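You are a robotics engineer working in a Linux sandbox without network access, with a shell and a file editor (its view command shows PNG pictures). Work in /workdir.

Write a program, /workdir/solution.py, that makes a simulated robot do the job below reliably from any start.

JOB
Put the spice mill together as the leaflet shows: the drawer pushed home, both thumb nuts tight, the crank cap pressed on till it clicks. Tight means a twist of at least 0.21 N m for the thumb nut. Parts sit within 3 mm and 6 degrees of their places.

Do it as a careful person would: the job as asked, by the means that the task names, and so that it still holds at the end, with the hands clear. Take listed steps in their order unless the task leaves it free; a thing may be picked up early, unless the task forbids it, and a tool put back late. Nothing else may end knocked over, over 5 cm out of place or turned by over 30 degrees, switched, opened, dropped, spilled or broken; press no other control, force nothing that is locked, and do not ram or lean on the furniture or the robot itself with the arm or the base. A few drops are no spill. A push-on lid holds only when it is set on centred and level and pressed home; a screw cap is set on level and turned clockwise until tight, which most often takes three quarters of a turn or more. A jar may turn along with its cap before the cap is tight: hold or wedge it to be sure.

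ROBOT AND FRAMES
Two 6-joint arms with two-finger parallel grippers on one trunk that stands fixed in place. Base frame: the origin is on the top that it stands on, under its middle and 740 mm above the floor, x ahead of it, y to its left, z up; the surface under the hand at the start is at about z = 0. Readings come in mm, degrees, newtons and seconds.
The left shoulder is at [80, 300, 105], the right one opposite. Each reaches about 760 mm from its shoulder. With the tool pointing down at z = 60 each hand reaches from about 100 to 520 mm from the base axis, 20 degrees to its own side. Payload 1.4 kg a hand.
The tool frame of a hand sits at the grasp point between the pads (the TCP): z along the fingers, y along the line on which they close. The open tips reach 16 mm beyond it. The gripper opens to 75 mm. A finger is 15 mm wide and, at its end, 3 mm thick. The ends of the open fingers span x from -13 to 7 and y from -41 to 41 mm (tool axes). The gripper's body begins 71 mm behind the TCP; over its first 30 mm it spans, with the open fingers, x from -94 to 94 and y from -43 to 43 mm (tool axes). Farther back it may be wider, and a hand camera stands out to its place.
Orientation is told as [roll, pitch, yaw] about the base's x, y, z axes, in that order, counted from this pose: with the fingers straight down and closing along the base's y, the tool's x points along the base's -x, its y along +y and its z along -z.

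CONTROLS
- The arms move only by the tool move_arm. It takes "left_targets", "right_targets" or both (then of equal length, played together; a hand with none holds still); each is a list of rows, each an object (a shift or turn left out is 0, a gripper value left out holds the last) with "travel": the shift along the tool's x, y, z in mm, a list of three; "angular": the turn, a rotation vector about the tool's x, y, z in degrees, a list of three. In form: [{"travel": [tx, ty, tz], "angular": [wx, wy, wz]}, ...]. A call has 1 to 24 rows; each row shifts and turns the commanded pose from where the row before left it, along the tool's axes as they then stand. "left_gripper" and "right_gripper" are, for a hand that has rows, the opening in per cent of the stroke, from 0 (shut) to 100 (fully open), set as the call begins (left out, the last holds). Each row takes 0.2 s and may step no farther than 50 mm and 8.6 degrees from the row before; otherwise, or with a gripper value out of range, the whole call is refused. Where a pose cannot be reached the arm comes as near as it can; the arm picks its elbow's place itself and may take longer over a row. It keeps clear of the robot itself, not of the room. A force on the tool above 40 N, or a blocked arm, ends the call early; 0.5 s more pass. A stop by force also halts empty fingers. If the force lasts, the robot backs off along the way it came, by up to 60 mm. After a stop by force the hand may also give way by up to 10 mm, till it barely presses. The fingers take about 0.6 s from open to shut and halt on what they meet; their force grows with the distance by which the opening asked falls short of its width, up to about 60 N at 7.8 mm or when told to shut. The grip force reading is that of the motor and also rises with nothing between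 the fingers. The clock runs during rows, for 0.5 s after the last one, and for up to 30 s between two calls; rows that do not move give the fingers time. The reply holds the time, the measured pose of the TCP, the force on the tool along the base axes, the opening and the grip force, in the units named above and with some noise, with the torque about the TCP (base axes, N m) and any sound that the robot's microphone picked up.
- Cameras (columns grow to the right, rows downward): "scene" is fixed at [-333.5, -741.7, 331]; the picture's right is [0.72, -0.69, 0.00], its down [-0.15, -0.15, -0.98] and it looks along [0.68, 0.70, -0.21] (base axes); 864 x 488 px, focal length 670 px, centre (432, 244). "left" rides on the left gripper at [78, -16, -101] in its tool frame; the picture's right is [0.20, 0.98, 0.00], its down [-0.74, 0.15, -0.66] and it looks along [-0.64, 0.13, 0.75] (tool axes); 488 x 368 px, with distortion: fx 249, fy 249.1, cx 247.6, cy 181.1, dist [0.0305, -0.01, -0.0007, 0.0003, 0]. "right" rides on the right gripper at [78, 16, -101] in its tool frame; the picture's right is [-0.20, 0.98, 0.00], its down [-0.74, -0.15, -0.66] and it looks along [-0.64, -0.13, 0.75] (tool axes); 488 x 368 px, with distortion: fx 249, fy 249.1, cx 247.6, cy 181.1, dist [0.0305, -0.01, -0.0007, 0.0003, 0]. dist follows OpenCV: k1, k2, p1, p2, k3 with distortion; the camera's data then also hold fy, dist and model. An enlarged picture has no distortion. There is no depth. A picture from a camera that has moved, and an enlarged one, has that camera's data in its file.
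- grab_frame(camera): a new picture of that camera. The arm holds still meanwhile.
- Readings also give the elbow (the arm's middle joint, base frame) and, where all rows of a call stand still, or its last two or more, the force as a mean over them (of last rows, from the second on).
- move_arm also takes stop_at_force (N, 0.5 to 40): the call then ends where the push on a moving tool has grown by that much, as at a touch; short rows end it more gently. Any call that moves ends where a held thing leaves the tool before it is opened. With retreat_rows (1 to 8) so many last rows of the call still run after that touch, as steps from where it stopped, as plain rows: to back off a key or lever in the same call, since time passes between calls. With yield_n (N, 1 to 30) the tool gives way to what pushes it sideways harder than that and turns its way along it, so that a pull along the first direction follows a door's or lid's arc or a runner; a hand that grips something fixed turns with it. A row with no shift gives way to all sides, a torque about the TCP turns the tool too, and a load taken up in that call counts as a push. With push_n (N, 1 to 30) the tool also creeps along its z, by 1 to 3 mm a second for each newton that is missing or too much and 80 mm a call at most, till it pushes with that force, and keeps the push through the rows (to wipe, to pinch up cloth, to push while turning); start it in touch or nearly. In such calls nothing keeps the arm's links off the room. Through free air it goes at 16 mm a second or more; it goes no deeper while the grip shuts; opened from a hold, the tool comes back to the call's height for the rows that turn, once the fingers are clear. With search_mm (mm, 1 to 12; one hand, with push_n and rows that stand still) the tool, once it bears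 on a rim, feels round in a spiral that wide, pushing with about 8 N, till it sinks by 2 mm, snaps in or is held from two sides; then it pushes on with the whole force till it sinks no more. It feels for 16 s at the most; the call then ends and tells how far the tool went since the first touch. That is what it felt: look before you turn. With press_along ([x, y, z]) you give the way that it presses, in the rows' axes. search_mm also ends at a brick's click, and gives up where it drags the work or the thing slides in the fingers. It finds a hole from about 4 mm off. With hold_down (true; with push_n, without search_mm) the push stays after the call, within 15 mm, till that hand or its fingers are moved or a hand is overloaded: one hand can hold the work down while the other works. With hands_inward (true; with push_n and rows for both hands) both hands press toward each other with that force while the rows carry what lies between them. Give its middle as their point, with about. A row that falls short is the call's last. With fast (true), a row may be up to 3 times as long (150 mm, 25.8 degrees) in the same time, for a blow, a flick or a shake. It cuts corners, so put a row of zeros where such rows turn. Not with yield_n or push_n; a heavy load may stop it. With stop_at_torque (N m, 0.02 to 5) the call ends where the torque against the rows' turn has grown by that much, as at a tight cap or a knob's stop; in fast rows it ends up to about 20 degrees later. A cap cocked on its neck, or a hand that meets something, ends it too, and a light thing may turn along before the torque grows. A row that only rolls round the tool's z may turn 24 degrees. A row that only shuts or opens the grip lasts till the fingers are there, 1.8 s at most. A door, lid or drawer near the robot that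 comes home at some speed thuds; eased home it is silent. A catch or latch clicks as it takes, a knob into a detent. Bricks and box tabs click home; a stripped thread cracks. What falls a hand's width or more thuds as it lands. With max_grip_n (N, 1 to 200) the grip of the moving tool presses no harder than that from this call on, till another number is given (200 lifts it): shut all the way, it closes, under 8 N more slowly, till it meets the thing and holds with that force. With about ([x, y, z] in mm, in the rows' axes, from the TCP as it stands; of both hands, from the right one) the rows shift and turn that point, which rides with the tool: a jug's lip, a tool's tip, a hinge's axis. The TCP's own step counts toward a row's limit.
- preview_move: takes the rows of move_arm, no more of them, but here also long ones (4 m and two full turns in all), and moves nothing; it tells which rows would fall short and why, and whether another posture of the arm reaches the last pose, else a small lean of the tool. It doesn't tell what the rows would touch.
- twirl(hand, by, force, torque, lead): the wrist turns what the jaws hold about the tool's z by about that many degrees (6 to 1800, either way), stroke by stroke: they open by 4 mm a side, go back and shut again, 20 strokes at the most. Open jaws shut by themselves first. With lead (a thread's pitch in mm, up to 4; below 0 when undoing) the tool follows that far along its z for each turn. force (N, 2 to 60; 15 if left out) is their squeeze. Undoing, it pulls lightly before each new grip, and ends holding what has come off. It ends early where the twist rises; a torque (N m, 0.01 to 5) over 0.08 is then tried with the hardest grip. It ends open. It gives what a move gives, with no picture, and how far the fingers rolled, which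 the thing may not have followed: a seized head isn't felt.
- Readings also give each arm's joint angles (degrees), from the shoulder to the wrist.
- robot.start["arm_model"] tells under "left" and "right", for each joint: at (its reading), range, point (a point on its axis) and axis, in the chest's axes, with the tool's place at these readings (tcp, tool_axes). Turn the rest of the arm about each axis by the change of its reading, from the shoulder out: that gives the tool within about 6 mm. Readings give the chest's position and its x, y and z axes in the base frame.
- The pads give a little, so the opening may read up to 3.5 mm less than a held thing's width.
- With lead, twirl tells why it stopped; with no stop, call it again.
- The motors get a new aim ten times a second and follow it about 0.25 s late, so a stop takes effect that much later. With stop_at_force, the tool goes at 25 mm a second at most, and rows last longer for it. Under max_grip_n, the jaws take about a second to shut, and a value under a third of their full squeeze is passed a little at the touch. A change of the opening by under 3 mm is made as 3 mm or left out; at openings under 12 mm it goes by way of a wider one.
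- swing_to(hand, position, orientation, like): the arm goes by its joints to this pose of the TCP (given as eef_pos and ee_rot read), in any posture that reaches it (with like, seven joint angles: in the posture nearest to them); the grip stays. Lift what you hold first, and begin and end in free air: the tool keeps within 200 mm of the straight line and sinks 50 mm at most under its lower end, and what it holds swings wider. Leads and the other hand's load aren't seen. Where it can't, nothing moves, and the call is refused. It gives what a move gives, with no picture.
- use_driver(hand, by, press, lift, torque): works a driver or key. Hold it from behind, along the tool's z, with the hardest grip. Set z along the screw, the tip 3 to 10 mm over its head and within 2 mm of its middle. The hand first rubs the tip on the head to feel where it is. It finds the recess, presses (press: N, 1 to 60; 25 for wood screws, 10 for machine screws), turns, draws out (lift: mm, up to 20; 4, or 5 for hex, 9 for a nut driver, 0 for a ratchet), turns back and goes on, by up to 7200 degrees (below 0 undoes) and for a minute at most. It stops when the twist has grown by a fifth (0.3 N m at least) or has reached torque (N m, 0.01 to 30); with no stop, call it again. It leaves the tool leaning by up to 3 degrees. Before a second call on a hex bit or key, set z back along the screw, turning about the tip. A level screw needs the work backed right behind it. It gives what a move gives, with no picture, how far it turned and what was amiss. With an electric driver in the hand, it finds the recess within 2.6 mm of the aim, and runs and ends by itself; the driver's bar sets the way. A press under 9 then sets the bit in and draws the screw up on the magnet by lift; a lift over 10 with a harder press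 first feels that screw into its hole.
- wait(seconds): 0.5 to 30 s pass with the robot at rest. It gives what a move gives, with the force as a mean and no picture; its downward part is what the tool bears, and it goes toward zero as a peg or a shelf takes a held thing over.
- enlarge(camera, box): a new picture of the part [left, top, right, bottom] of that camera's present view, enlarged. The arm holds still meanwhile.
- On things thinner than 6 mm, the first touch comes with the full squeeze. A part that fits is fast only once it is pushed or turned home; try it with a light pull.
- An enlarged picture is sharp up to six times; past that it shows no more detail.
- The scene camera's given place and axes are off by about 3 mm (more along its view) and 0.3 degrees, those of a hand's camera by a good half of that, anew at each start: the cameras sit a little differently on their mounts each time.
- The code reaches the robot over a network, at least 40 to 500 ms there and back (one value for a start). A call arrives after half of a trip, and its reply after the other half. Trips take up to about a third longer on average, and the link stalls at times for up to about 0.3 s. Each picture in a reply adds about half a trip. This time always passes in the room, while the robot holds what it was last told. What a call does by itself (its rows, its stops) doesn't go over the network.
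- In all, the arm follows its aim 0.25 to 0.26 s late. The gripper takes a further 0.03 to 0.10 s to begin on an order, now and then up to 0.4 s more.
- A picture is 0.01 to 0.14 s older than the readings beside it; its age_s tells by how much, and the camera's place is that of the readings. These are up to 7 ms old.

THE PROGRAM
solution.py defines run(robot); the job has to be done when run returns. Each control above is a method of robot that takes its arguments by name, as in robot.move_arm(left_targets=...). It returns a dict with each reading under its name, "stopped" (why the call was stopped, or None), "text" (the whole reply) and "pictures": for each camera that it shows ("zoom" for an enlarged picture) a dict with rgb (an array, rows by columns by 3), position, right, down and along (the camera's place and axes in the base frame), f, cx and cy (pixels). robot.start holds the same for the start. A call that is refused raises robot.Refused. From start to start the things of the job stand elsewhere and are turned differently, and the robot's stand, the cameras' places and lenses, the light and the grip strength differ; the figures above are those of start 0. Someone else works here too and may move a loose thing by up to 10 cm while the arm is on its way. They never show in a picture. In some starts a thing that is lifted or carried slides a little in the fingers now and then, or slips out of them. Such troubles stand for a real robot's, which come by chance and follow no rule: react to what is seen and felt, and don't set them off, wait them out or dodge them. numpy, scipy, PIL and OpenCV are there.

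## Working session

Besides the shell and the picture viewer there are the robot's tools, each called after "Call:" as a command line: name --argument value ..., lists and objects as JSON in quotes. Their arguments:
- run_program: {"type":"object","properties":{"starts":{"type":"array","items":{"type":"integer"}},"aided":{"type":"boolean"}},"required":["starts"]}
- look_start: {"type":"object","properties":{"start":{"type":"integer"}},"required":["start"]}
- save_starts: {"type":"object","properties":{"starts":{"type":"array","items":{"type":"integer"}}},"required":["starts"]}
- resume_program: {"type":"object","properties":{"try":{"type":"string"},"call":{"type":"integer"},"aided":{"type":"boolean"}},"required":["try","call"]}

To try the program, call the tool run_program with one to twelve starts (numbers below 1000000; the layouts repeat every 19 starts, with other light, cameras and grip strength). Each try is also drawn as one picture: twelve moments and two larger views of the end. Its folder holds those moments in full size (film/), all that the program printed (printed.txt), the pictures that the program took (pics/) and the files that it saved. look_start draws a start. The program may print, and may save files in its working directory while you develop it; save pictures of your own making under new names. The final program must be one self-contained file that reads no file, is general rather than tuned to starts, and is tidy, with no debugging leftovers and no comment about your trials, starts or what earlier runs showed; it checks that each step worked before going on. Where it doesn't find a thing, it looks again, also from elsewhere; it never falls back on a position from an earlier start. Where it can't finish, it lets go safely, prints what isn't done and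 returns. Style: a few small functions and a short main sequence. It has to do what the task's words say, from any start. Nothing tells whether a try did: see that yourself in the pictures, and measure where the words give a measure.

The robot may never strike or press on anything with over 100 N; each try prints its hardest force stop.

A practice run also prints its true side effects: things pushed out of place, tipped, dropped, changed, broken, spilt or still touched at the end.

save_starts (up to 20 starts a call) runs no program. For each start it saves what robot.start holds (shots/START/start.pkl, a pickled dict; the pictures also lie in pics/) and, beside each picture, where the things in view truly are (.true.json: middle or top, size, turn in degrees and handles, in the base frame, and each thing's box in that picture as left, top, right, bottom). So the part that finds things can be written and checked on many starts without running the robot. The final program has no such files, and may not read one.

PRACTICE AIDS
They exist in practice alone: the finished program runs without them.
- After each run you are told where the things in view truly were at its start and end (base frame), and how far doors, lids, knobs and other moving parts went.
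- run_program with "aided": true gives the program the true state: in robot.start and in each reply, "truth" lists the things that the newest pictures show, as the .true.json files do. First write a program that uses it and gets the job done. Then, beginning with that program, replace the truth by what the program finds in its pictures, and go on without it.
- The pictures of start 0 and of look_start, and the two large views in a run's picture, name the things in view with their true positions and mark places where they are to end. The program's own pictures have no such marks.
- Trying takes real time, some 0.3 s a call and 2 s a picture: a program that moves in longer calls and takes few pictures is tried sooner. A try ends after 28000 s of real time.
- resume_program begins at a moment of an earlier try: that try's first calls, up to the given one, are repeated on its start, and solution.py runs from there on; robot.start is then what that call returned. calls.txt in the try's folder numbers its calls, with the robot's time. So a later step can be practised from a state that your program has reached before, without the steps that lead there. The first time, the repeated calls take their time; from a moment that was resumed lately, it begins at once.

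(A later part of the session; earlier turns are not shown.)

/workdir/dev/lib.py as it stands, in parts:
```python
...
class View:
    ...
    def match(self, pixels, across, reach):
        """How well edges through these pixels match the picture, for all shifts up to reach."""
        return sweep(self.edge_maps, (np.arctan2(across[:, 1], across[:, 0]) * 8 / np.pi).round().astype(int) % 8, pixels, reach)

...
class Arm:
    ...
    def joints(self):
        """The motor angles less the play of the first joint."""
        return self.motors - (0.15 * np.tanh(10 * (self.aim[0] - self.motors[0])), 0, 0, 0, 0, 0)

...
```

```bash
cd /workdir; grep -H "left the tool" runs/*/texts.txt | cut -c1-160; sed -n '/saved s3/,/saved s4/p' runs/048_start8/notes.txt | cut -c1-170
```

```text
runs/025_start3/texts.txt:93 move_arm {} clock: 946.2 | left_eef_pos: [375.3, 39.4, 155.7] | left_ee_rot: [-5.6, -39.3, -53.5] | left_force: [0.4, 0.1, -0.3] | 
runs/028_start3/texts.txt:8 move_arm {} clock: 996.7 | left_eef_pos: [397.3, 13.0, 179.4] | left_ee_rot: [-2.6, -46.7, -21.8] | left_force: [-0.8, 1.7, -0.1] | 
runs/029_start3/texts.txt:235 move_arm {} clock: 1062.3 | left_eef_pos: [370.1, 23.2, 167.4] | left_ee_rot: [2.5, -41.5, -2.9] | left_force: [-0.8, 1.5, -1.5] |
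runs/033_start3/texts.txt:360 move_arm {} clock: 1341.2 | left_eef_pos: [266.0, 399.9, 312.3] | left_ee_rot: [1.2, -58.4, 24.4] | left_force: [0.0, -0.8, -0.2] 
runs/047_start8/texts.txt:283 move_arm {} clock: 787.3 | left_eef_pos: [490.0, 234.6, 108.4] | left_ee_rot: [-26.0, -43.4, 71.8] | left_force: [-1.0, 0.8, -0.9]
runs/048_start4/texts.txt:272 move_arm {} clock: 543.1 | left_eef_pos: [267.3, 398.4, 307.9] | left_ee_rot: [-0.2, -58.1, 25.6] | left_force: [0.6, 0.4, 0.4] | 
runs/048_start8/texts.txt:420 move_arm {} clock: 960.8 | left_eef_pos: [268.7, 397.5, 307.9] | left_ee_rot: [0.1, -57.5, 24.8] | left_force: [0.9, -0.6, 1.7] | 
223 == saved s3 cpu 125 real 462 clock 506.30
223 pick burr left 18.67 [ 0.5 0.6 -0.6] -0.77
228 slid [-0.8 0.5 0.1]
228 fit burr 0.64 [67.8] [ 0.4 0.6 -0.4 -0.3 0.1 -0. ] T [ 1 -1  0] 18/18
230 slid [-0.1 0.1 0.4]
230 fit burr 0.66 [70.6] [ 0.6 1. -0.3 0.1 -0.1 0.2] T [1 0 0] 18/18
231 at grasp [-0. -0.4 -0.5 -0.3 0.2 0. ] [26.2 -0. 18. ]
232 gripped 57.60 58.00 54.30 [-0.2 -0.7 -0.4 -0.2 0.1 0.1]
234 slid [-0.5 0.3 0.3]
234 fit burr 0.67 [73.1] [-0.4 -1.4 0.1 0.3 -0. -0.2] T [ 2 -1  2] 18/18
234 place 2.07 24
237 slid [-0.4 -0.5 -0.7]
237 fit burr 0.29 [25.8] [ 0.2 0.2 0.1 0.3 -0.3 -1.1] T [0 1 5] 1/5
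237 slid [ 0.7 -0.6 -7.8]
237 fit burr 0.64 [67.] [ 0. -0.1 2.4 -2.6 -1.5 -2. ] T [1 1 0] 4/5
237 place 0.39 24
239 hop 0 127 [ 2.5 -1.6 1.4] [ 2. -1.2 -2. ]
240 hop 1 127 [ 1.4 0.6 -2. ] [ 1.5 -1.3 -1.8]
241 hop 2 127 [ 3.9 -1.6 1.7] [ 0.4 0.4 -3.6]
242 hop 3 127 [ 2.8 -2.7 2.5] [ 0.2 -1.5 -1.7]
243 hop 4 127 [ 1.3 -3.2 -1.6] [ 1.8 -1.7 -1.4]
244 hop 5 127 [-0.4 -2.6 -0.2] [ 0.1 -1. -3.4]
245 hop 6 127 [-0.3 -3.4 -3.8] [ 0.9 -0.1 -2.6]
250 slides [0.6 0.6 0.6] [0.3 0. 1.1] [ 1.9 -1.5 1.9] [-0.8 1.6 0.5]
250 mill 0.45 [ 0. -0.3 0. -0.  0. -0.1]
250 anchor 0.49 [-0.1 0.2 -0.2 -0.  0. -0. ]
250 anchor 0.50 [-0.4 0.4 0.4 0.  0.  0. ]
250 anchor 0.57 [ 0.1 0.1 0.1 -0. -0. -0. ]
250 fit burr 0.38 [23.9 36.8 51.5] [ 0.2 0. -1.  0.1 -0.8 1.5] T [1 0 1] 1/1
250 miss [ 2.7 -2.2 5.9] [0. 0.] [-0.  0.7 1.7]
254 lined [0.3 0.5 0.7]
255 hop 0 103 [ 3.5 -3.  0.6] [ 1.6 -3.4 0.1]
256 hop 1 103 [ 3.1 -2.4 -0.1] [ 2.3 -2.7 -1.4]
257 hop 2 103 [ 1.1 -1.  0.4] [ 1.3 -1.5 -3.4]
258 hop 3 103 [ 1.9 -0.1 -1.3] [ 1.6 -1.3 -0.1]
259 hop 4 103 [ 0.1 -0.7 -1.8] [ 2. -1.8 -0.8]
264 slides [0.6 0.6 0.7] [ 1.3 1. -0. ] [-0.6 1.6 1.7] [0.2 0.9 3.1]
264 mill 0.54 [-0. -0.2 -0.  0.  0.  0.2]
264 anchor 0.46 [ 0. -0.1 -0.1 0.  0.  0. ]
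264 anchor 0.58 [ 0. -0. -0. 0. -0. -0.]
264 anchor 0.58 [-0. -0. -0. 0. 0. 0.]
264 fit burr 0.35 [48.9 57.4 17.1] [-0.3 -0.4 1.5 0.2 0.9 -2.5] T [ 0  1 -1] 1/1
264 miss [ 0.6 -1.7 16.5] [0. 0.] [ 1. -0.3 -3.4]
267 lined [ 0.7 -0.2 3.1]
268 hop 5 103 [ 2.9 -1.4 0.7] [ 1.7 -1.3 -0.8]
269 hop 6 103 [ 1.1 0. -0.1] [-0.4 0.8 -1.7]
270 hop 7 103 [0.3 0. 1.5] [ 1.5 -0.9 -1.9]
271 hop 8 103 [1.5 0.8 0.1] [ 0.6 -1.2 -1.7]
272 hop 9 103 [ 1. -1.4 -0.3] [ 1.3 -0.8 -2. ]
277 slides [0.6 0.7 0.6] [0.3 0.2 0.2] [0.4 0.7 2.4] [ 0.1 -1.7 4.3]
277 mill 0.41 [-0.3 -0.1 -0. -0.  0. -0.2]
277 anchor 0.43 [-0.1 0.1 -0.2 0.  0. -0. ]
277 anchor 0.52 [ 0.  0.  0.1 -0. -0. -0. ]
277 anchor 0.48 [ 0.  0.4 -0.4 0. -0.  0. ]
277 fit burr 0.24 [51. 17.6 15.9] [ 0.4 0.7 -0.4 0.4 1.3 -2.1] T [ 0  0 -1] 1/1
277 miss [ 1.  0.1 12. ] [0. 0.] [ 0.5 -0.8 -2. ]
280 lined [ 0.4 -0.2 2.4]
281 hop 10 103 [ 2. -0.9 -0.7] [ 1. -1.6 0.1]
282 hop 11 103 [ 2.7 -0.4 -0.6] [ 0.5 -1.6 -0.8]
283 hop 12 103 [ 1.4 -1. -0.9] [-0.1 -1.4 -1.6]
284 hop 13 103 [ 2.  1.6 -0.3] [ 0.7 -1.9 -1.7]
285 hop 14 103 [ 2.  0.4 -0.7] [ 0.5 -2.2 -1.4]
286 TROUBLE burr the burr does not go on
294 slides [0.6 0.7] [-0.8 -0.7 -0.3] [-1.5 0.4 -0.5]
294 mill 0.64 [-0. -0.1 0. -0.  0.  0.1]
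294 anchor 0.66 [-0.2 0.1 0.5 0.  0.  0. ]
294 anchor 0.68 [ 0.3 0.2 0.2 0. -0. -0. ]
295 slid [0.5 0.8 0. ]
295 fit burr 0.62 [68.3] [ 0. -0.2 0.5 3.4 -0.1 1.7] T [2 0 2] 59/59
295 place 0.31 24
298 slid [ 0.6 0.3 -3.1]
298 fit burr 0.65 [66.8] [-0.1 -0.2 0.5 -0. -0.3 0.1] T [2 1 0] 1/1
298 place 1.40 12
300 hop 0 127 [ 0.4 1.3 -7.4] [ 1.7 -2.2 -1.3]
306 slides [0.6 0.7 0.6] [1.5 1.3 0.2] [-0.4 0.7 1. ] [0.2 0.4 4.6]
306 mill 0.47 [-0. -0.  0. -0.  0. -0.1]
306 anchor 0.37 [-0.1 0.1 -0.1 0. -0. -0. ]
306 anchor 0.58 [-0. -0.  0.1 -0.  0.  0. ]
306 anchor 0.49 [-0. -0.  0.3 -0.  0. -0. ]
306 fit burr 0.30 [49.8 28.3 15.1] [-0.5 0.9 -0.8 1.4 1.1 1. ] T [1 0 1] 2/0
306 miss [-2.  0.7 5.4] [0. 0.] [-1.4 -1.2 0.3]
308 lined [0.4 0.3 2.3]
309 hop 0 103 [ 3.4 -2.9 1.6] [ 1.6 -2.1 1.2]
310 hop 1 103 [ 0.2 1.2 -6. ] [ 1.2 -1.8 -2.5]
311 seated [-1.3 0.6 7.9] [ 0.  1.1 -2.1]
315 slides [0.6 0.6] [ 1.3 1.1 -0.3] [-0.1 -0.6 0.4]
315 mill 0.50 [-0.1 0.  0. -0.  0. -0.2]
315 anchor 0.53 [-0.3 0.3 0.3 -0.  0. -0. ]
315 anchor 0.54 [-0.1 0.1 0. -0.  0.  0. ]
315 result burr [61.3 49.2] [-1.  0.6 0.1 -0.1 -0.1 -0.3] T [0 0 0] 0/0
315 TRUE burr [-2  1  0] t0 y180 mill [371.0, -190.0] -90.0
315 == saved s4 cpu 136 real 663 clock 729.30
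```

```bash
cd /workdir; f(){ grep -E "^($2) " runs/$1/texts.txt | sed -E 's/\| chest.*axes: \[\[[^|]*\]\]//; s/\| (left|right)_(joint angles|elbow|ft_torque): [^|]*//g' | cut -c1-520; echo; }; f 048_start4 '269|270|271|272|273|274'; f 048_start8 '417|418|419|420|421|422'; f 033_start3 '358|359|360|361'; sed -n '/saved s5/,/saved s6/p' runs/048_start4/notes.txt | head -30 | cut -c1-150
```

```text
269 move_arm {'right_gripper': 8.0} clock: 538.5 | left_eef_pos: [267.4, 398.3, 308.0] | left_ee_rot: [-0.2, -58.1, 25.6] | left_force: [-0.3, -0.7, -0.1] | left_mean force: [0.58, -0.16, 0.34] | left_finger_gap: 60.7 | left_finger_force: 0.0 | right_eef_pos: [468.3, -376.1, 72.5] | right_ee_rot: [-5.8, -71.9, 50.3] | right_force: [1.0, -0.6, 1.5] | right_mean force: [0.87, -0.54, 0.48] | right_finger_gap: 14.8 | right_finger_force: 48.5 | right joints allow a turn about the tool's z of: [170.0, -70.0] 
270 move_arm {} clock: 540.2 | left_eef_pos: [267.3, 398.3, 307.9] | left_ee_rot: [-0.2, -58.1, 25.6] | left_force: [0.4, 0.1, -0.4] | left_finger_gap: 60.7 | left_finger_force: 0.0 | right_eef_pos: [468.4, -374.7, 117.7] | right_ee_rot: [-6.2, -71.9, 50.8] | right_force: [2.2, 0.6, -1.6] | right_finger_gap: 14.8 | right_finger_force: 48.3 | right joints allow a turn about the tool's z of: [170.0, -70.0] 
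271 enlarge {'camera': 'right', 'box': [109, 20, 371, 218]} 1.88 times; it has an f, cx and cy of its own
272 move_arm {} clock: 543.1 | left_eef_pos: [267.3, 398.4, 307.9] | left_ee_rot: [-0.2, -58.1, 25.6] | left_force: [0.6, 0.4, 0.4] | left_finger_gap: 60.7 | left_finger_force: 0.1 | right_eef_pos: [516.6, -347.8, 230.5] | right_ee_rot: [-44.1, -63.8, 78.2] | right_force: [-0.3, 1.0, -2.2] | right_finger_gap: 6.0 | right_finger_force: 0.1 | right joints allow a turn about the tool's z of: [160.0, -80.0]  | stopped in row 9 (right hand): the held thing left the tool; the commanded pose is now the measured one
273 move_arm {'right_gripper': 26.666666666666668} clock: 544.4 | left_eef_pos: [267.5, 398.1, 307.9] | left_ee_rot: [-0.2, -58.1, 25.5] | left_force: [0.7, 0.1, -0.1] | left_finger_gap: 60.7 | left_finger_force: 0.1 | right_eef_pos: [516.5, -348.3, 230.0] | right_ee_rot: [-44.0, -63.8, 78.1] | right_force: [-0.4, 0.1, 0.1] | right_finger_gap: 20.0 | right_finger_force: 0.1 | right joints allow a turn about the tool's z of: [160.0, -80.0] 
274 move_arm {} clock: 545.9 | left_eef_pos: [267.5, 398.1, 308.0] | left_ee_rot: [-0.2, -58.1, 25.5] | left_force: [0.1, -0.1, 1.0] | left_finger_gap: 60.7 | left_finger_force: 0.1 | right_eef_pos: [480.2, -371.3, 240.1] | right_ee_rot: [-42.0, -63.9, 76.2] | right_force: [0.8, 0.3, -1.5] | right_finger_gap: 20.0 | right_finger_force: 0.0 | right joints allow a turn about the tool's z of: [160.0, -70.0] 

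417 enlarge {'camera': 'right', 'box': [72, 16, 418, 277]} 1.43 times; it has an f, cx and cy of its own
418 move_arm {} clock: 953.1 | left_eef_pos: [268.5, 397.4, 308.1] | left_ee_rot: [0.1, -57.5, 24.8] | left_force: [0.2, -0.8, 0.1] | left_finger_gap: 60.6 | left_finger_force: 0.1 | right_eef_pos: [499.5, -180.2, 272.1] | right_ee_rot: [19.6, -58.7, -11.4] | right_force: [-2.4, -1.2, -4.1] | right_finger_gap: 21.6 | right_finger_force: 55.0 | right joints allow a turn about the tool's z of: [100.0, -130.0] 
419 move_arm {} clock: 958.7 | left_eef_pos: [268.5, 397.5, 308.0] | left_ee_rot: [0.1, -57.5, 24.9] | left_force: [0.4, 0.4, 0.4] | left_finger_gap: 60.6 | left_finger_force: 0.1 | right_eef_pos: [413.4, 116.3, 280.6] | right_ee_rot: [-42.0, -60.4, 124.2] | right_force: [-1.7, -1.0, -3.1] | right_finger_gap: 21.3 | right_finger_force: 53.7 | right joints allow a turn about the tool's z of: [150.0, -80.0] 
420 move_arm {} clock: 960.8 | left_eef_pos: [268.7, 397.5, 307.9] | left_ee_rot: [0.1, -57.5, 24.8] | left_force: [0.9, -0.6, 1.7] | left_finger_gap: 60.6 | left_finger_force: 0.0 | right_eef_pos: [357.6, 138.8, 158.2] | right_ee_rot: [-19.0, -54.0, 118.9] | right_force: [0.7, -0.2, 0.5] | right_finger_gap: 11.7 | right_finger_force: 0.1 | right joints allow a turn about the tool's z of: [170.0, -70.0]  | heard: thud | stopped in row 7 (right hand): the held thing left the tool; the commanded pose is now the measu
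421 move_arm {'right_gripper': 34.266666666666666} clock: 962.1 | left_eef_pos: [268.8, 397.4, 308.0] | left_ee_rot: [0.1, -57.5, 24.8] | left_force: [0.1, 0.0, 0.0] | left_finger_gap: 60.6 | left_finger_force: 0.1 | right_eef_pos: [359.5, 137.8, 158.7] | right_ee_rot: [-19.4, -53.9, 119.1] | right_force: [-1.4, -1.5, 0.0] | right_finger_gap: 25.8 | right_finger_force: 0.0 | right joints allow a turn about the tool's z of: [170.0, -70.0] 
422 move_arm {} clock: 963.9 | left_eef_pos: [268.8, 397.4, 308.0] | left_ee_rot: [0.1, -57.5, 24.8] | left_force: [-0.1, -0.5, -1.4] | left_finger_gap: 60.6 | left_finger_force: 0.1 | right_eef_pos: [365.6, 100.1, 178.4] | right_ee_rot: [-19.0, -53.6, 118.7] | right_force: [1.4, 1.3, -0.7] | right_finger_gap: 25.8 | right_finger_force: 0.0 | right joints allow a turn about the tool's z of: [170.0, -60.0] 

358 move_arm {} clock: 1337.4 | left_eef_pos: [266.1, 399.8, 312.3] | left_ee_rot: [1.2, -58.4, 24.4] | left_force: [-0.4, 0.4, -0.1] | left_finger_gap: 37.7 | left_finger_force: 0.0 | right_eef_pos: [384.0, -88.5, 188.1] | right_ee_rot: [-1.3, -50.6, 76.1] | right_force: [3.5, 0.8, 1.0] | right_finger_gap: 26.1 | right_finger_force: 45.0 | right joints allow a turn about the tool's z of: [160.0, -70.0] 
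359 move_arm {} clock: 1339.2 | left_eef_pos: [266.1, 399.9, 312.3] | left_ee_rot: [1.2, -58.4, 24.4] | left_force: [0.4, 0.1, -0.3] | left_finger_gap: 37.7 | left_finger_force: 0.0 | right_eef_pos: [384.0, -86.1, 187.9] | right_ee_rot: [-2.2, -50.6, 63.9] | right_force: [3.4, -0.2, 1.0] | right_finger_gap: 26.1 | right_finger_force: 45.9 | right joints allow a turn about the tool's z of: [150.0, -90.0] 
360 move_arm {} clock: 1341.2 | left_eef_pos: [266.0, 399.9, 312.3] | left_ee_rot: [1.2, -58.4, 24.4] | left_force: [0.0, -0.8, -0.2] | left_finger_gap: 37.7 | left_finger_force: 0.0 | right_eef_pos: [382.6, -83.0, 195.6] | right_ee_rot: [0.3, -52.1, 45.3] | right_force: [1.5, 0.0, 1.5] | right_finger_gap: 17.7 | right_finger_force: 0.2 | right joints allow a turn about the tool's z of: [130.0, -110.0]  | stopped in row 5 (right hand): the held thing left the tool; the commanded pose is now the measured one
361 move_arm {} clock: 1345.2 | left_eef_pos: [266.2, 400.2, 312.1] | left_ee_rot: [1.2, -58.3, 24.5] | left_force: [-0.5, -0.7, -0.4] | left_finger_gap: 37.7 | left_finger_force: 0.0 | right_eef_pos: [266.2, -400.2, 312.7] | right_ee_rot: [0.2, -58.3, -25.8] | right_force: [0.0, 0.8, -1.8] | right_finger_gap: 17.7 | right_finger_force: 0.0 | right joints allow a turn about the tool's z of: [130.0, -130.0] 

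257 == saved s5 cpu 127 real 482 clock 513.60
257 pick pillar right 23.47 [ 0.7 0.7 -0.3] -0.95
262 slid [ 0.2 -0.2 -0.1]
262 fit pillar 0.64 [69.9] [-0.2 -0.3 0.2 -0.1 -0.4 -0. ] T [2 0 0] 0/0
264 slid [ 0.2 0.1 -1.2]
264 fit pillar 0.56 [58.1] [0.5 0.5 0.9 0.2 0.2 0. ] T [3 0 0] 0/0
268 at grasp [-0.8 -0.2 0.2 0. -0.1 -0. ] [54.1 -0. 23.5]
269 gripped 14.80 16.00 48.50 [-0.1 0.1 -0.1 0. -0.2 0.1]
271 slid [-0.  0.1 -0.5]
271 fit pillar 0.63 [67.7] [-1.2 -0.7 0.4 -0.1 -0.5 -0.2] T [2 0 0] 1/1
271 place 5.67 0
272 TROUBLE pillar the right arm stopped: stopped in row 9 (right hand): the held thing left the tool; the commanded pose is now the measured one
278 look 0 [ 475. -360.  12.] [-2.6 0.1 9.7]
279 match pillar 3.24 0.48 3 1.00 -6.60 [ 541.1 -388.2  38.1] 56.45
281 confirm pillar 6 0.37 [43.3 36.8] 0.35 0.95 34.93 [ 541.1 -388.  34.5] 26.85
281 pick pillar right 16.81 [ 0.5 -0. -0.8] -0.55
284 slid [-0.6 1.9 -1.3]
284 fit pillar 0.55 [57.3] [-0.6 -0.  0.4 0.  0.2 0. ] T [4 1 1] 27/35
286 slid [-0.3 -0.1 -0.4]
286 fit pillar 0.46 [43.6] [-0.4 -0.2 -0.3 0.4 0. -0.2] T [1 1 1] 27/40
288 at grasp [ 0.3 -0.3 0.3 0.3 0.1 -0. ] [49. -0. 35.]
289 gripped 14.60 16.00 53.90 [-3.2 -0.3 -1.2 0.4 -0.4 -0.1]
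291 slid [ 0.1 1.1 -0.3]
291 fit pillar 0.46 [36.] [ 0.2 -0.1 -1.1 -0.4 -0.6 0.1] T [ 0  1 -1] 27/41
291 place 5.39 0
294 slid [ 0. -0.1 0.5]
294 fit pillar 0.47 [49.] [ 0.7 0.8 -0.3 -2.1 0.2 0. ] T [-1  1 -3] 3/14
294 place 3.86 0
299 slides [0.8 0.7] [-0.  1.4 -0.4] [-1. -0.  0.4]
299 mill 0.50 [-0.4 0.4 0. -0. -0.  0.1]
```

```bash
cd /workdir; awk '$1>=232 && $1<=311' runs/048_start8/joints.txt | grep " l " | cut -c1-140
```

```text
233 l burr 0--+00 [-0.1  -0.34  0.07  0.73 -0.05 -0.06] [-0.1, 0.7, -3.8] [-0.03, -0.03, 0.01]
236 l burr -+++-- [ 0.09  0.33 -0.15  0.98 -0.13 -0.22] [-0.9, 2.2, -3.6] [-0.01, -0.02, 0.04]
239 l burr 0-+-00 [-0.14  0.4  -0.14  1.16  0.09  0.09] [2.0, -1.2, -2.0] [0.04, 0.03, 0.01]
240 l burr 0-+-00 [-0.13 -0.04  0.3   0.46 -0.11  0.04] [1.5, -1.3, -1.8] [0.03, 0.0, 0.0]
241 l burr -+-0++ [-0.24  0.7  -0.33  0.85  0.22 -0.03] [0.4, 0.4, -3.6] [0.0, 0.0, -0.06]
242 l burr --+-++ [-0.11  0.49  0.15  0.57  0.09 -0.07] [0.2, -1.5, -1.7] [0.02, -0.02, -0.01]
243 l burr --+-++ [-0.08  0.17 -0.09  0.82 -0.03 -0.1 ] [1.8, -1.7, -1.4] [0.06, -0.01, -0.05]
244 l burr --+-++ [-0.11  0.17  0.31  0.32 -0.01 -0.07] [0.1, -1.0, -3.4] [0.01, 0.0, 0.0]
245 l burr -000++ [-0.21 -0.14  0.19  0.46  0.49 -0.07] [0.9, -0.1, -2.6] [0.02, 0.04, -0.03]
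246 l burr --+-++ [-0.05 -0.42  0.63  0.31 -0.16 -0.15] [1.2, -2.7, -2.3] [0.04, 0.03, -0.05]
251 l burr +-+--- [-0.   -0.39  0.18  0.87  0.13  0.09] [0.3, -1.0, -2.9] [0.0, 0.02, 0.04]
252 l burr 0-++++ [-0.18 -0.31  0.1   0.58 -0.18 -0.08] [2.4, -3.4, -2.3] [0.03, 0.0, 0.0]
253 l burr --++-- [-0.05 -0.08 -0.21  0.06  0.38 -0.06] [0.3, -0.8, -2.9] [-0.02, -0.02, -0.01]
254 l burr ---++- [-0.09 -0.12 -0.06 -0.06  0.19  0.12] [-0.4, 1.4, -4.6] [0.0, 0.0, -0.03]
255 l burr 00+-00 [-0.15 -0.02  0.32  1.07 -0.01 -0.12] [1.6, -3.4, 0.1] [0.12, 0.04, -0.02]
256 l burr 00+-00 [-0.17 -0.17  0.21  1.53  0.01 -0.11] [2.3, -2.7, -1.4] [0.1, 0.02, 0.03]
257 l burr 00+-00 [-0.13  0.11  0.66 -0.1   0.07 -0.09] [1.3, -1.5, -3.4] [0.04, 0.02, -0.01]
258 l burr 00+-00 [ 0.02 -0.01  0.29  0.6  -0.14 -0.16] [1.6, -1.3, -0.1] [0.16, 0.08, 0.02]
259 l burr 00+-00 [-0.17 -0.11  0.47  0.31  0.09 -0.03] [2.0, -1.8, -0.8] [0.11, 0.03, 0.01]
260 l burr ++-+-- [-0.2   0.49  0.22  0.66  0.1   0.16] [-1.5, 3.0, -4.4] [-0.05, -0.01, 0.02]
265 l burr --+-++ [-0.07 -0.3  -0.06  0.45  0.1   0.  ] [0.3, 0.9, -2.1] [0.03, -0.01, 0.0]
266 l burr ---++0 [-0.2  -0.21  0.05  0.15  0.33  0.01] [-0.9, 1.1, -4.5] [-0.04, -0.02, 0.02]
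267 l burr --+++0 [-0.1   0.02 -0.05  0.22  0.14 -0.06] [0.8, -1.2, -3.2] [0.01, 0.01, -0.02]
268 l burr 00+-00 [-0.14 -0.11  0.94 -0.04 -0.06  0.14] [1.7, -1.3, -0.8] [0.09, 0.06, -0.03]
269 l burr 00+-00 [-0.04  0.02  0.41  0.56 -0.13 -0.04] [-0.4, 0.8, -1.7] [0.02, 0.03, 0.01]
270 l burr 00+-00 [-0.19  0.26  0.72 -0.4   0.1   0.09] [1.5, -0.9, -1.9] [0.01, 0.01, 0.01]
271 l burr 00+-00 [ 0.04  0.27  0.33  0.09 -0.18 -0.09] [0.6, -1.2, -1.7] [0.03, 0.05, -0.02]
272 l burr 00+-00 [-0.15 -0.04  0.12  1.32  0.06  0.05] [1.3, -0.8, -2.0] [0.0, 0.05, -0.05]
273 l burr 0+-+-0 [-0.06  0.57 -0.22  0.75 -0.01  0.02] [-2.5, 2.5, -4.3] [-0.08, 0.0, 0.0]
278 l burr --+-++ [-0.02 -0.17  0.71 -0.42 -0.05 -0.14] [2.7, -3.4, -2.1] [0.03, 0.01, -0.02]
279 l burr 0-+--- [-0.1   0.08  0.    0.16  0.1   0.01] [1.0, -2.3, -2.4] [0.03, 0.02, -0.01]
280 l burr -+0++0 [-0.05  0.09 -0.33  0.48  0.05 -0.05] [0.7, -1.8, -2.6] [0.02, 0.06, -0.04]
281 l burr 00+-00 [-0.18  0.18  0.15  0.51  0.16  0.01] [1.0, -1.6, 0.1] [0.04, 0.04, 0.01]
282 l burr 00+-00 [-0.13 -0.11  0.35  0.9   0.02 -0.07] [0.5, -1.6, -0.8] [-0.05, 0.05, 0.03]
283 l burr 00+-00 [-0.25  0.07  0.09  0.88  0.01  0.11] [-0.1, -1.4, -1.6] [0.01, 0.0, 0.0]
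284 l burr 00+-00 [-0.05  0.4   0.25 -0.22 -0.24 -0.04] [0.7, -1.9, -1.7] [0.09, 0.05, 0.01]
285 l burr 00+-00 [-0.18 -0.06  0.17  1.14 -0.06  0.15] [0.5, -2.2, -1.4] [0.03, 0.01, -0.01]
286 l burr 0+-+00 [-0.2   0.45 -0.26  0.56  0.06  0.18] [-2.4, 2.6, -4.8] [-0.03, -0.06, 0.01]
289 l burr +-++-0 [0.62 0.08 0.31 0.21 0.09 0.48] [1.4, -0.9, -2.4] [0.05, -0.03, 0.0]
291 l burr -+++++ [-0.15  0.22 -0.01 -0.41  0.22  0.29] [1.1, 0.5, -1.5] [0.01, -0.06, -0.06]
297 l burr -+--+- [ 0.06  0.53 -0.28  0.81 -0.25 -0.27] [-2.4, 3.1, -4.4] [0.03, 0.06, -0.01]
300 l burr 0-+-00 [-0.01 -0.27  0.4  -0.71 -0.3  -0.1 ] [1.7, -2.2, -1.3] [0.07, 0.06, 0.03]
301 l burr 0-+--0 [-0.07  0.1  -0.08  0.    0.1   0.11] [1.6, -0.9, -1.7] [0.02, 0.07, 0.02]
307 l burr +-+--- [-0.42  0.15 -0.22  0.06  0.03 -0.19] [0.7, -2.8, -2.2] [0.05, 0.02, 0.03]
308 l burr -+-+0- [-0.03 -0.   -0.04  0.03 -0.05  0.05] [-2.3, 3.5, -4.9] [-0.03, 0.0, 0.0]
309 l burr 00+-00 [-0.12  0.14  0.12  1.33 -0.13 -0.16] [1.6, -2.1, 1.2] [0.15, 0.05, 0.02]
310 l burr 00+-00 [-0.18 -0.04 -0.31  0.65  0.14 -0.16] [1.2, -1.8, -2.5] [0.03, 0.04, 0.0]
311 l burr 0++-00 [ 0.01 -0.2  -0.35  0.15  0.16 -0.18] [0.0, 1.1, -2.1] [0.0, 0.02, 0.01]
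```

```bash
cd /workdir; cat > /tmp/j.py <<'EOF'
import glob,re,numpy as np,collections
D=collections.defaultdict(list)
for f in glob.glob('runs/04[5-9]*/joints.txt'):
    for l in open(f):
        m=re.match(r'(\d+) (\w) (\w+) ([-0+]{6}) \[(.*?)\] \[(.*?)\] \[(.*?)\]',l)
        if not m: continue
        e=np.array(m[5].split(),float); F=np.array(m[6].split(','),float); s=np.array(['-0+'.index(c)-1 for c in m[4]])
        D[m[3]].append((*s,*e,*F))
for k,v in D.items():
    v=np.array(v); A=np.c_[np.ones(len(v)),v[:,1:4]]
    from scipy.optimize import least_squares
    c=least_squares(lambda c:A@c-v[:,14],np.zeros(4),loss='soft_l1',f_scale=.5).x
    print(k,len(v),'fz',c.round(2),'J4 err by dir',[np.round(np.median(v[v[:,3]==d,9]),2) if (v[:,3]==d).any() else None for d in(-1,0,1)],'J3',[np.round(np.median(v[v[:,2]==d,8]),2) if (v[:,2]==d).any() else None for d in(-1,0,1)],'J2',[np.round(np.median(v[v[:,1]==d,7]),2) if (v[:,1]==d).any() else None for d in(-1,0,1)])
EOF
python3 /tmp/j.py
```

```text
None 880 fz [-0.15 -0.17  0.85 -0.17] J4 err by dir [np.float64(0.0), np.float64(0.03), np.float64(-0.04)] J3 [np.float64(-0.03), np.float64(-0.03), np.float64(0.03)] J2 [np.float64(-0.01), np.float64(-0.02), np.float64(-0.03)]
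drawer 48 fz [-0.23  0.39  0.85 -0.71] J4 err by dir [np.float64(-0.11), np.float64(0.05), np.float64(0.15)] J3 [np.float64(-0.08), np.float64(-0.23), np.float64(0.16)] J2 [np.float64(-0.04), np.float64(0.04), np.float64(0.0)]
bush 33 fz [-0.34  0.21  0.83  0.03] J4 err by dir [np.float64(-0.18), np.float64(-0.11), np.float64(-0.18)] J3 [np.float64(-0.12), np.float64(-0.06), np.float64(0.2)] J2 [np.float64(-0.02), np.float64(0.04), np.float64(-0.03)]
shaft 25 fz [-0.85  0.42  0.43 -0.51] J4 err by dir [np.float64(0.02), np.float64(-0.1), np.float64(0.07)] J3 [np.float64(-0.06), None, np.float64(-0.1)] J2 [np.float64(-0.28), np.float64(-0.02), np.float64(0.02)]
burr 60 fz [-3.01  0.06  0.96 -0.37] J4 err by dir [np.float64(0.37), np.float64(0.66), np.float64(0.25)] J3 [np.float64(-0.06), np.float64(-0.07), np.float64(0.15)] J2 [np.float64(-0.15), np.float64(-0.02), np.float64(0.33)]
hopper 21 fz [-1.09  0.12  1.54  0.43] J4 err by dir [np.float64(0.43), None, np.float64(0.18)] J3 [np.float64(-0.1), None, np.float64(0.03)] J2 [np.float64(-0.05), np.float64(0.04), np.float64(0.1)]
pillar 28 fz [ 0.34  0.41 -0.12 -1.61] J4 err by dir [np.float64(0.0), None, np.float64(0.02)] J3 [np.float64(-0.01), np.float64(-0.04), np.float64(0.15)] J2 [np.float64(0.11), None, np.float64(-0.16)]
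bridge 24 fz [-1.69 -0.35 -0.35 -1.91] J4 err by dir [np.float64(0.12), None, np.float64(-0.39)] J3 [np.float64(0.18), None, np.float64(0.37)] J2 [np.float64(-0.11), np.float64(-0.21), np.float64(0.04)]
nut 14 fz [ 0.13  0.68  1.33 -0.17] J4 err by dir [np.float64(-0.17), np.float64(0.15), np.float64(-0.01)] J3 [np.float64(0.07), None, np.float64(0.0)] J2 [np.float64(-0.11), np.float64(0.11), np.float64(0.16)]
spacer 10 fz [-0.77 -0.1   1.88  0.2 ] J4 err by dir [np.float64(-0.09), np.float64(-0.07), np.float64(0.04)] J3 [np.float64(0.0), None, np.float64(0.11)] J2 [np.float64(-0.12), np.float64(-0.06), None]
ring 9 fz [0.27 0.05 1.7  0.67] J4 err by dir [np.float64(-0.22), None, np.float64(-0.18)] J3 [np.float64(-0.13), None, np.float64(0.12)] J2 [np.float64(-0.12), np.float64(-0.03), None]
crank 8 fz [ 0.58  0.84  0.57 -1.14] J4 err by dir [np.float64(0.3), None, np.float64(0.27)] J3 [np.float64(-0.01), np.float64(0.02), np.float64(-0.07)] J2 [np.float64(0.1), None, np.float64(0.06)]
```

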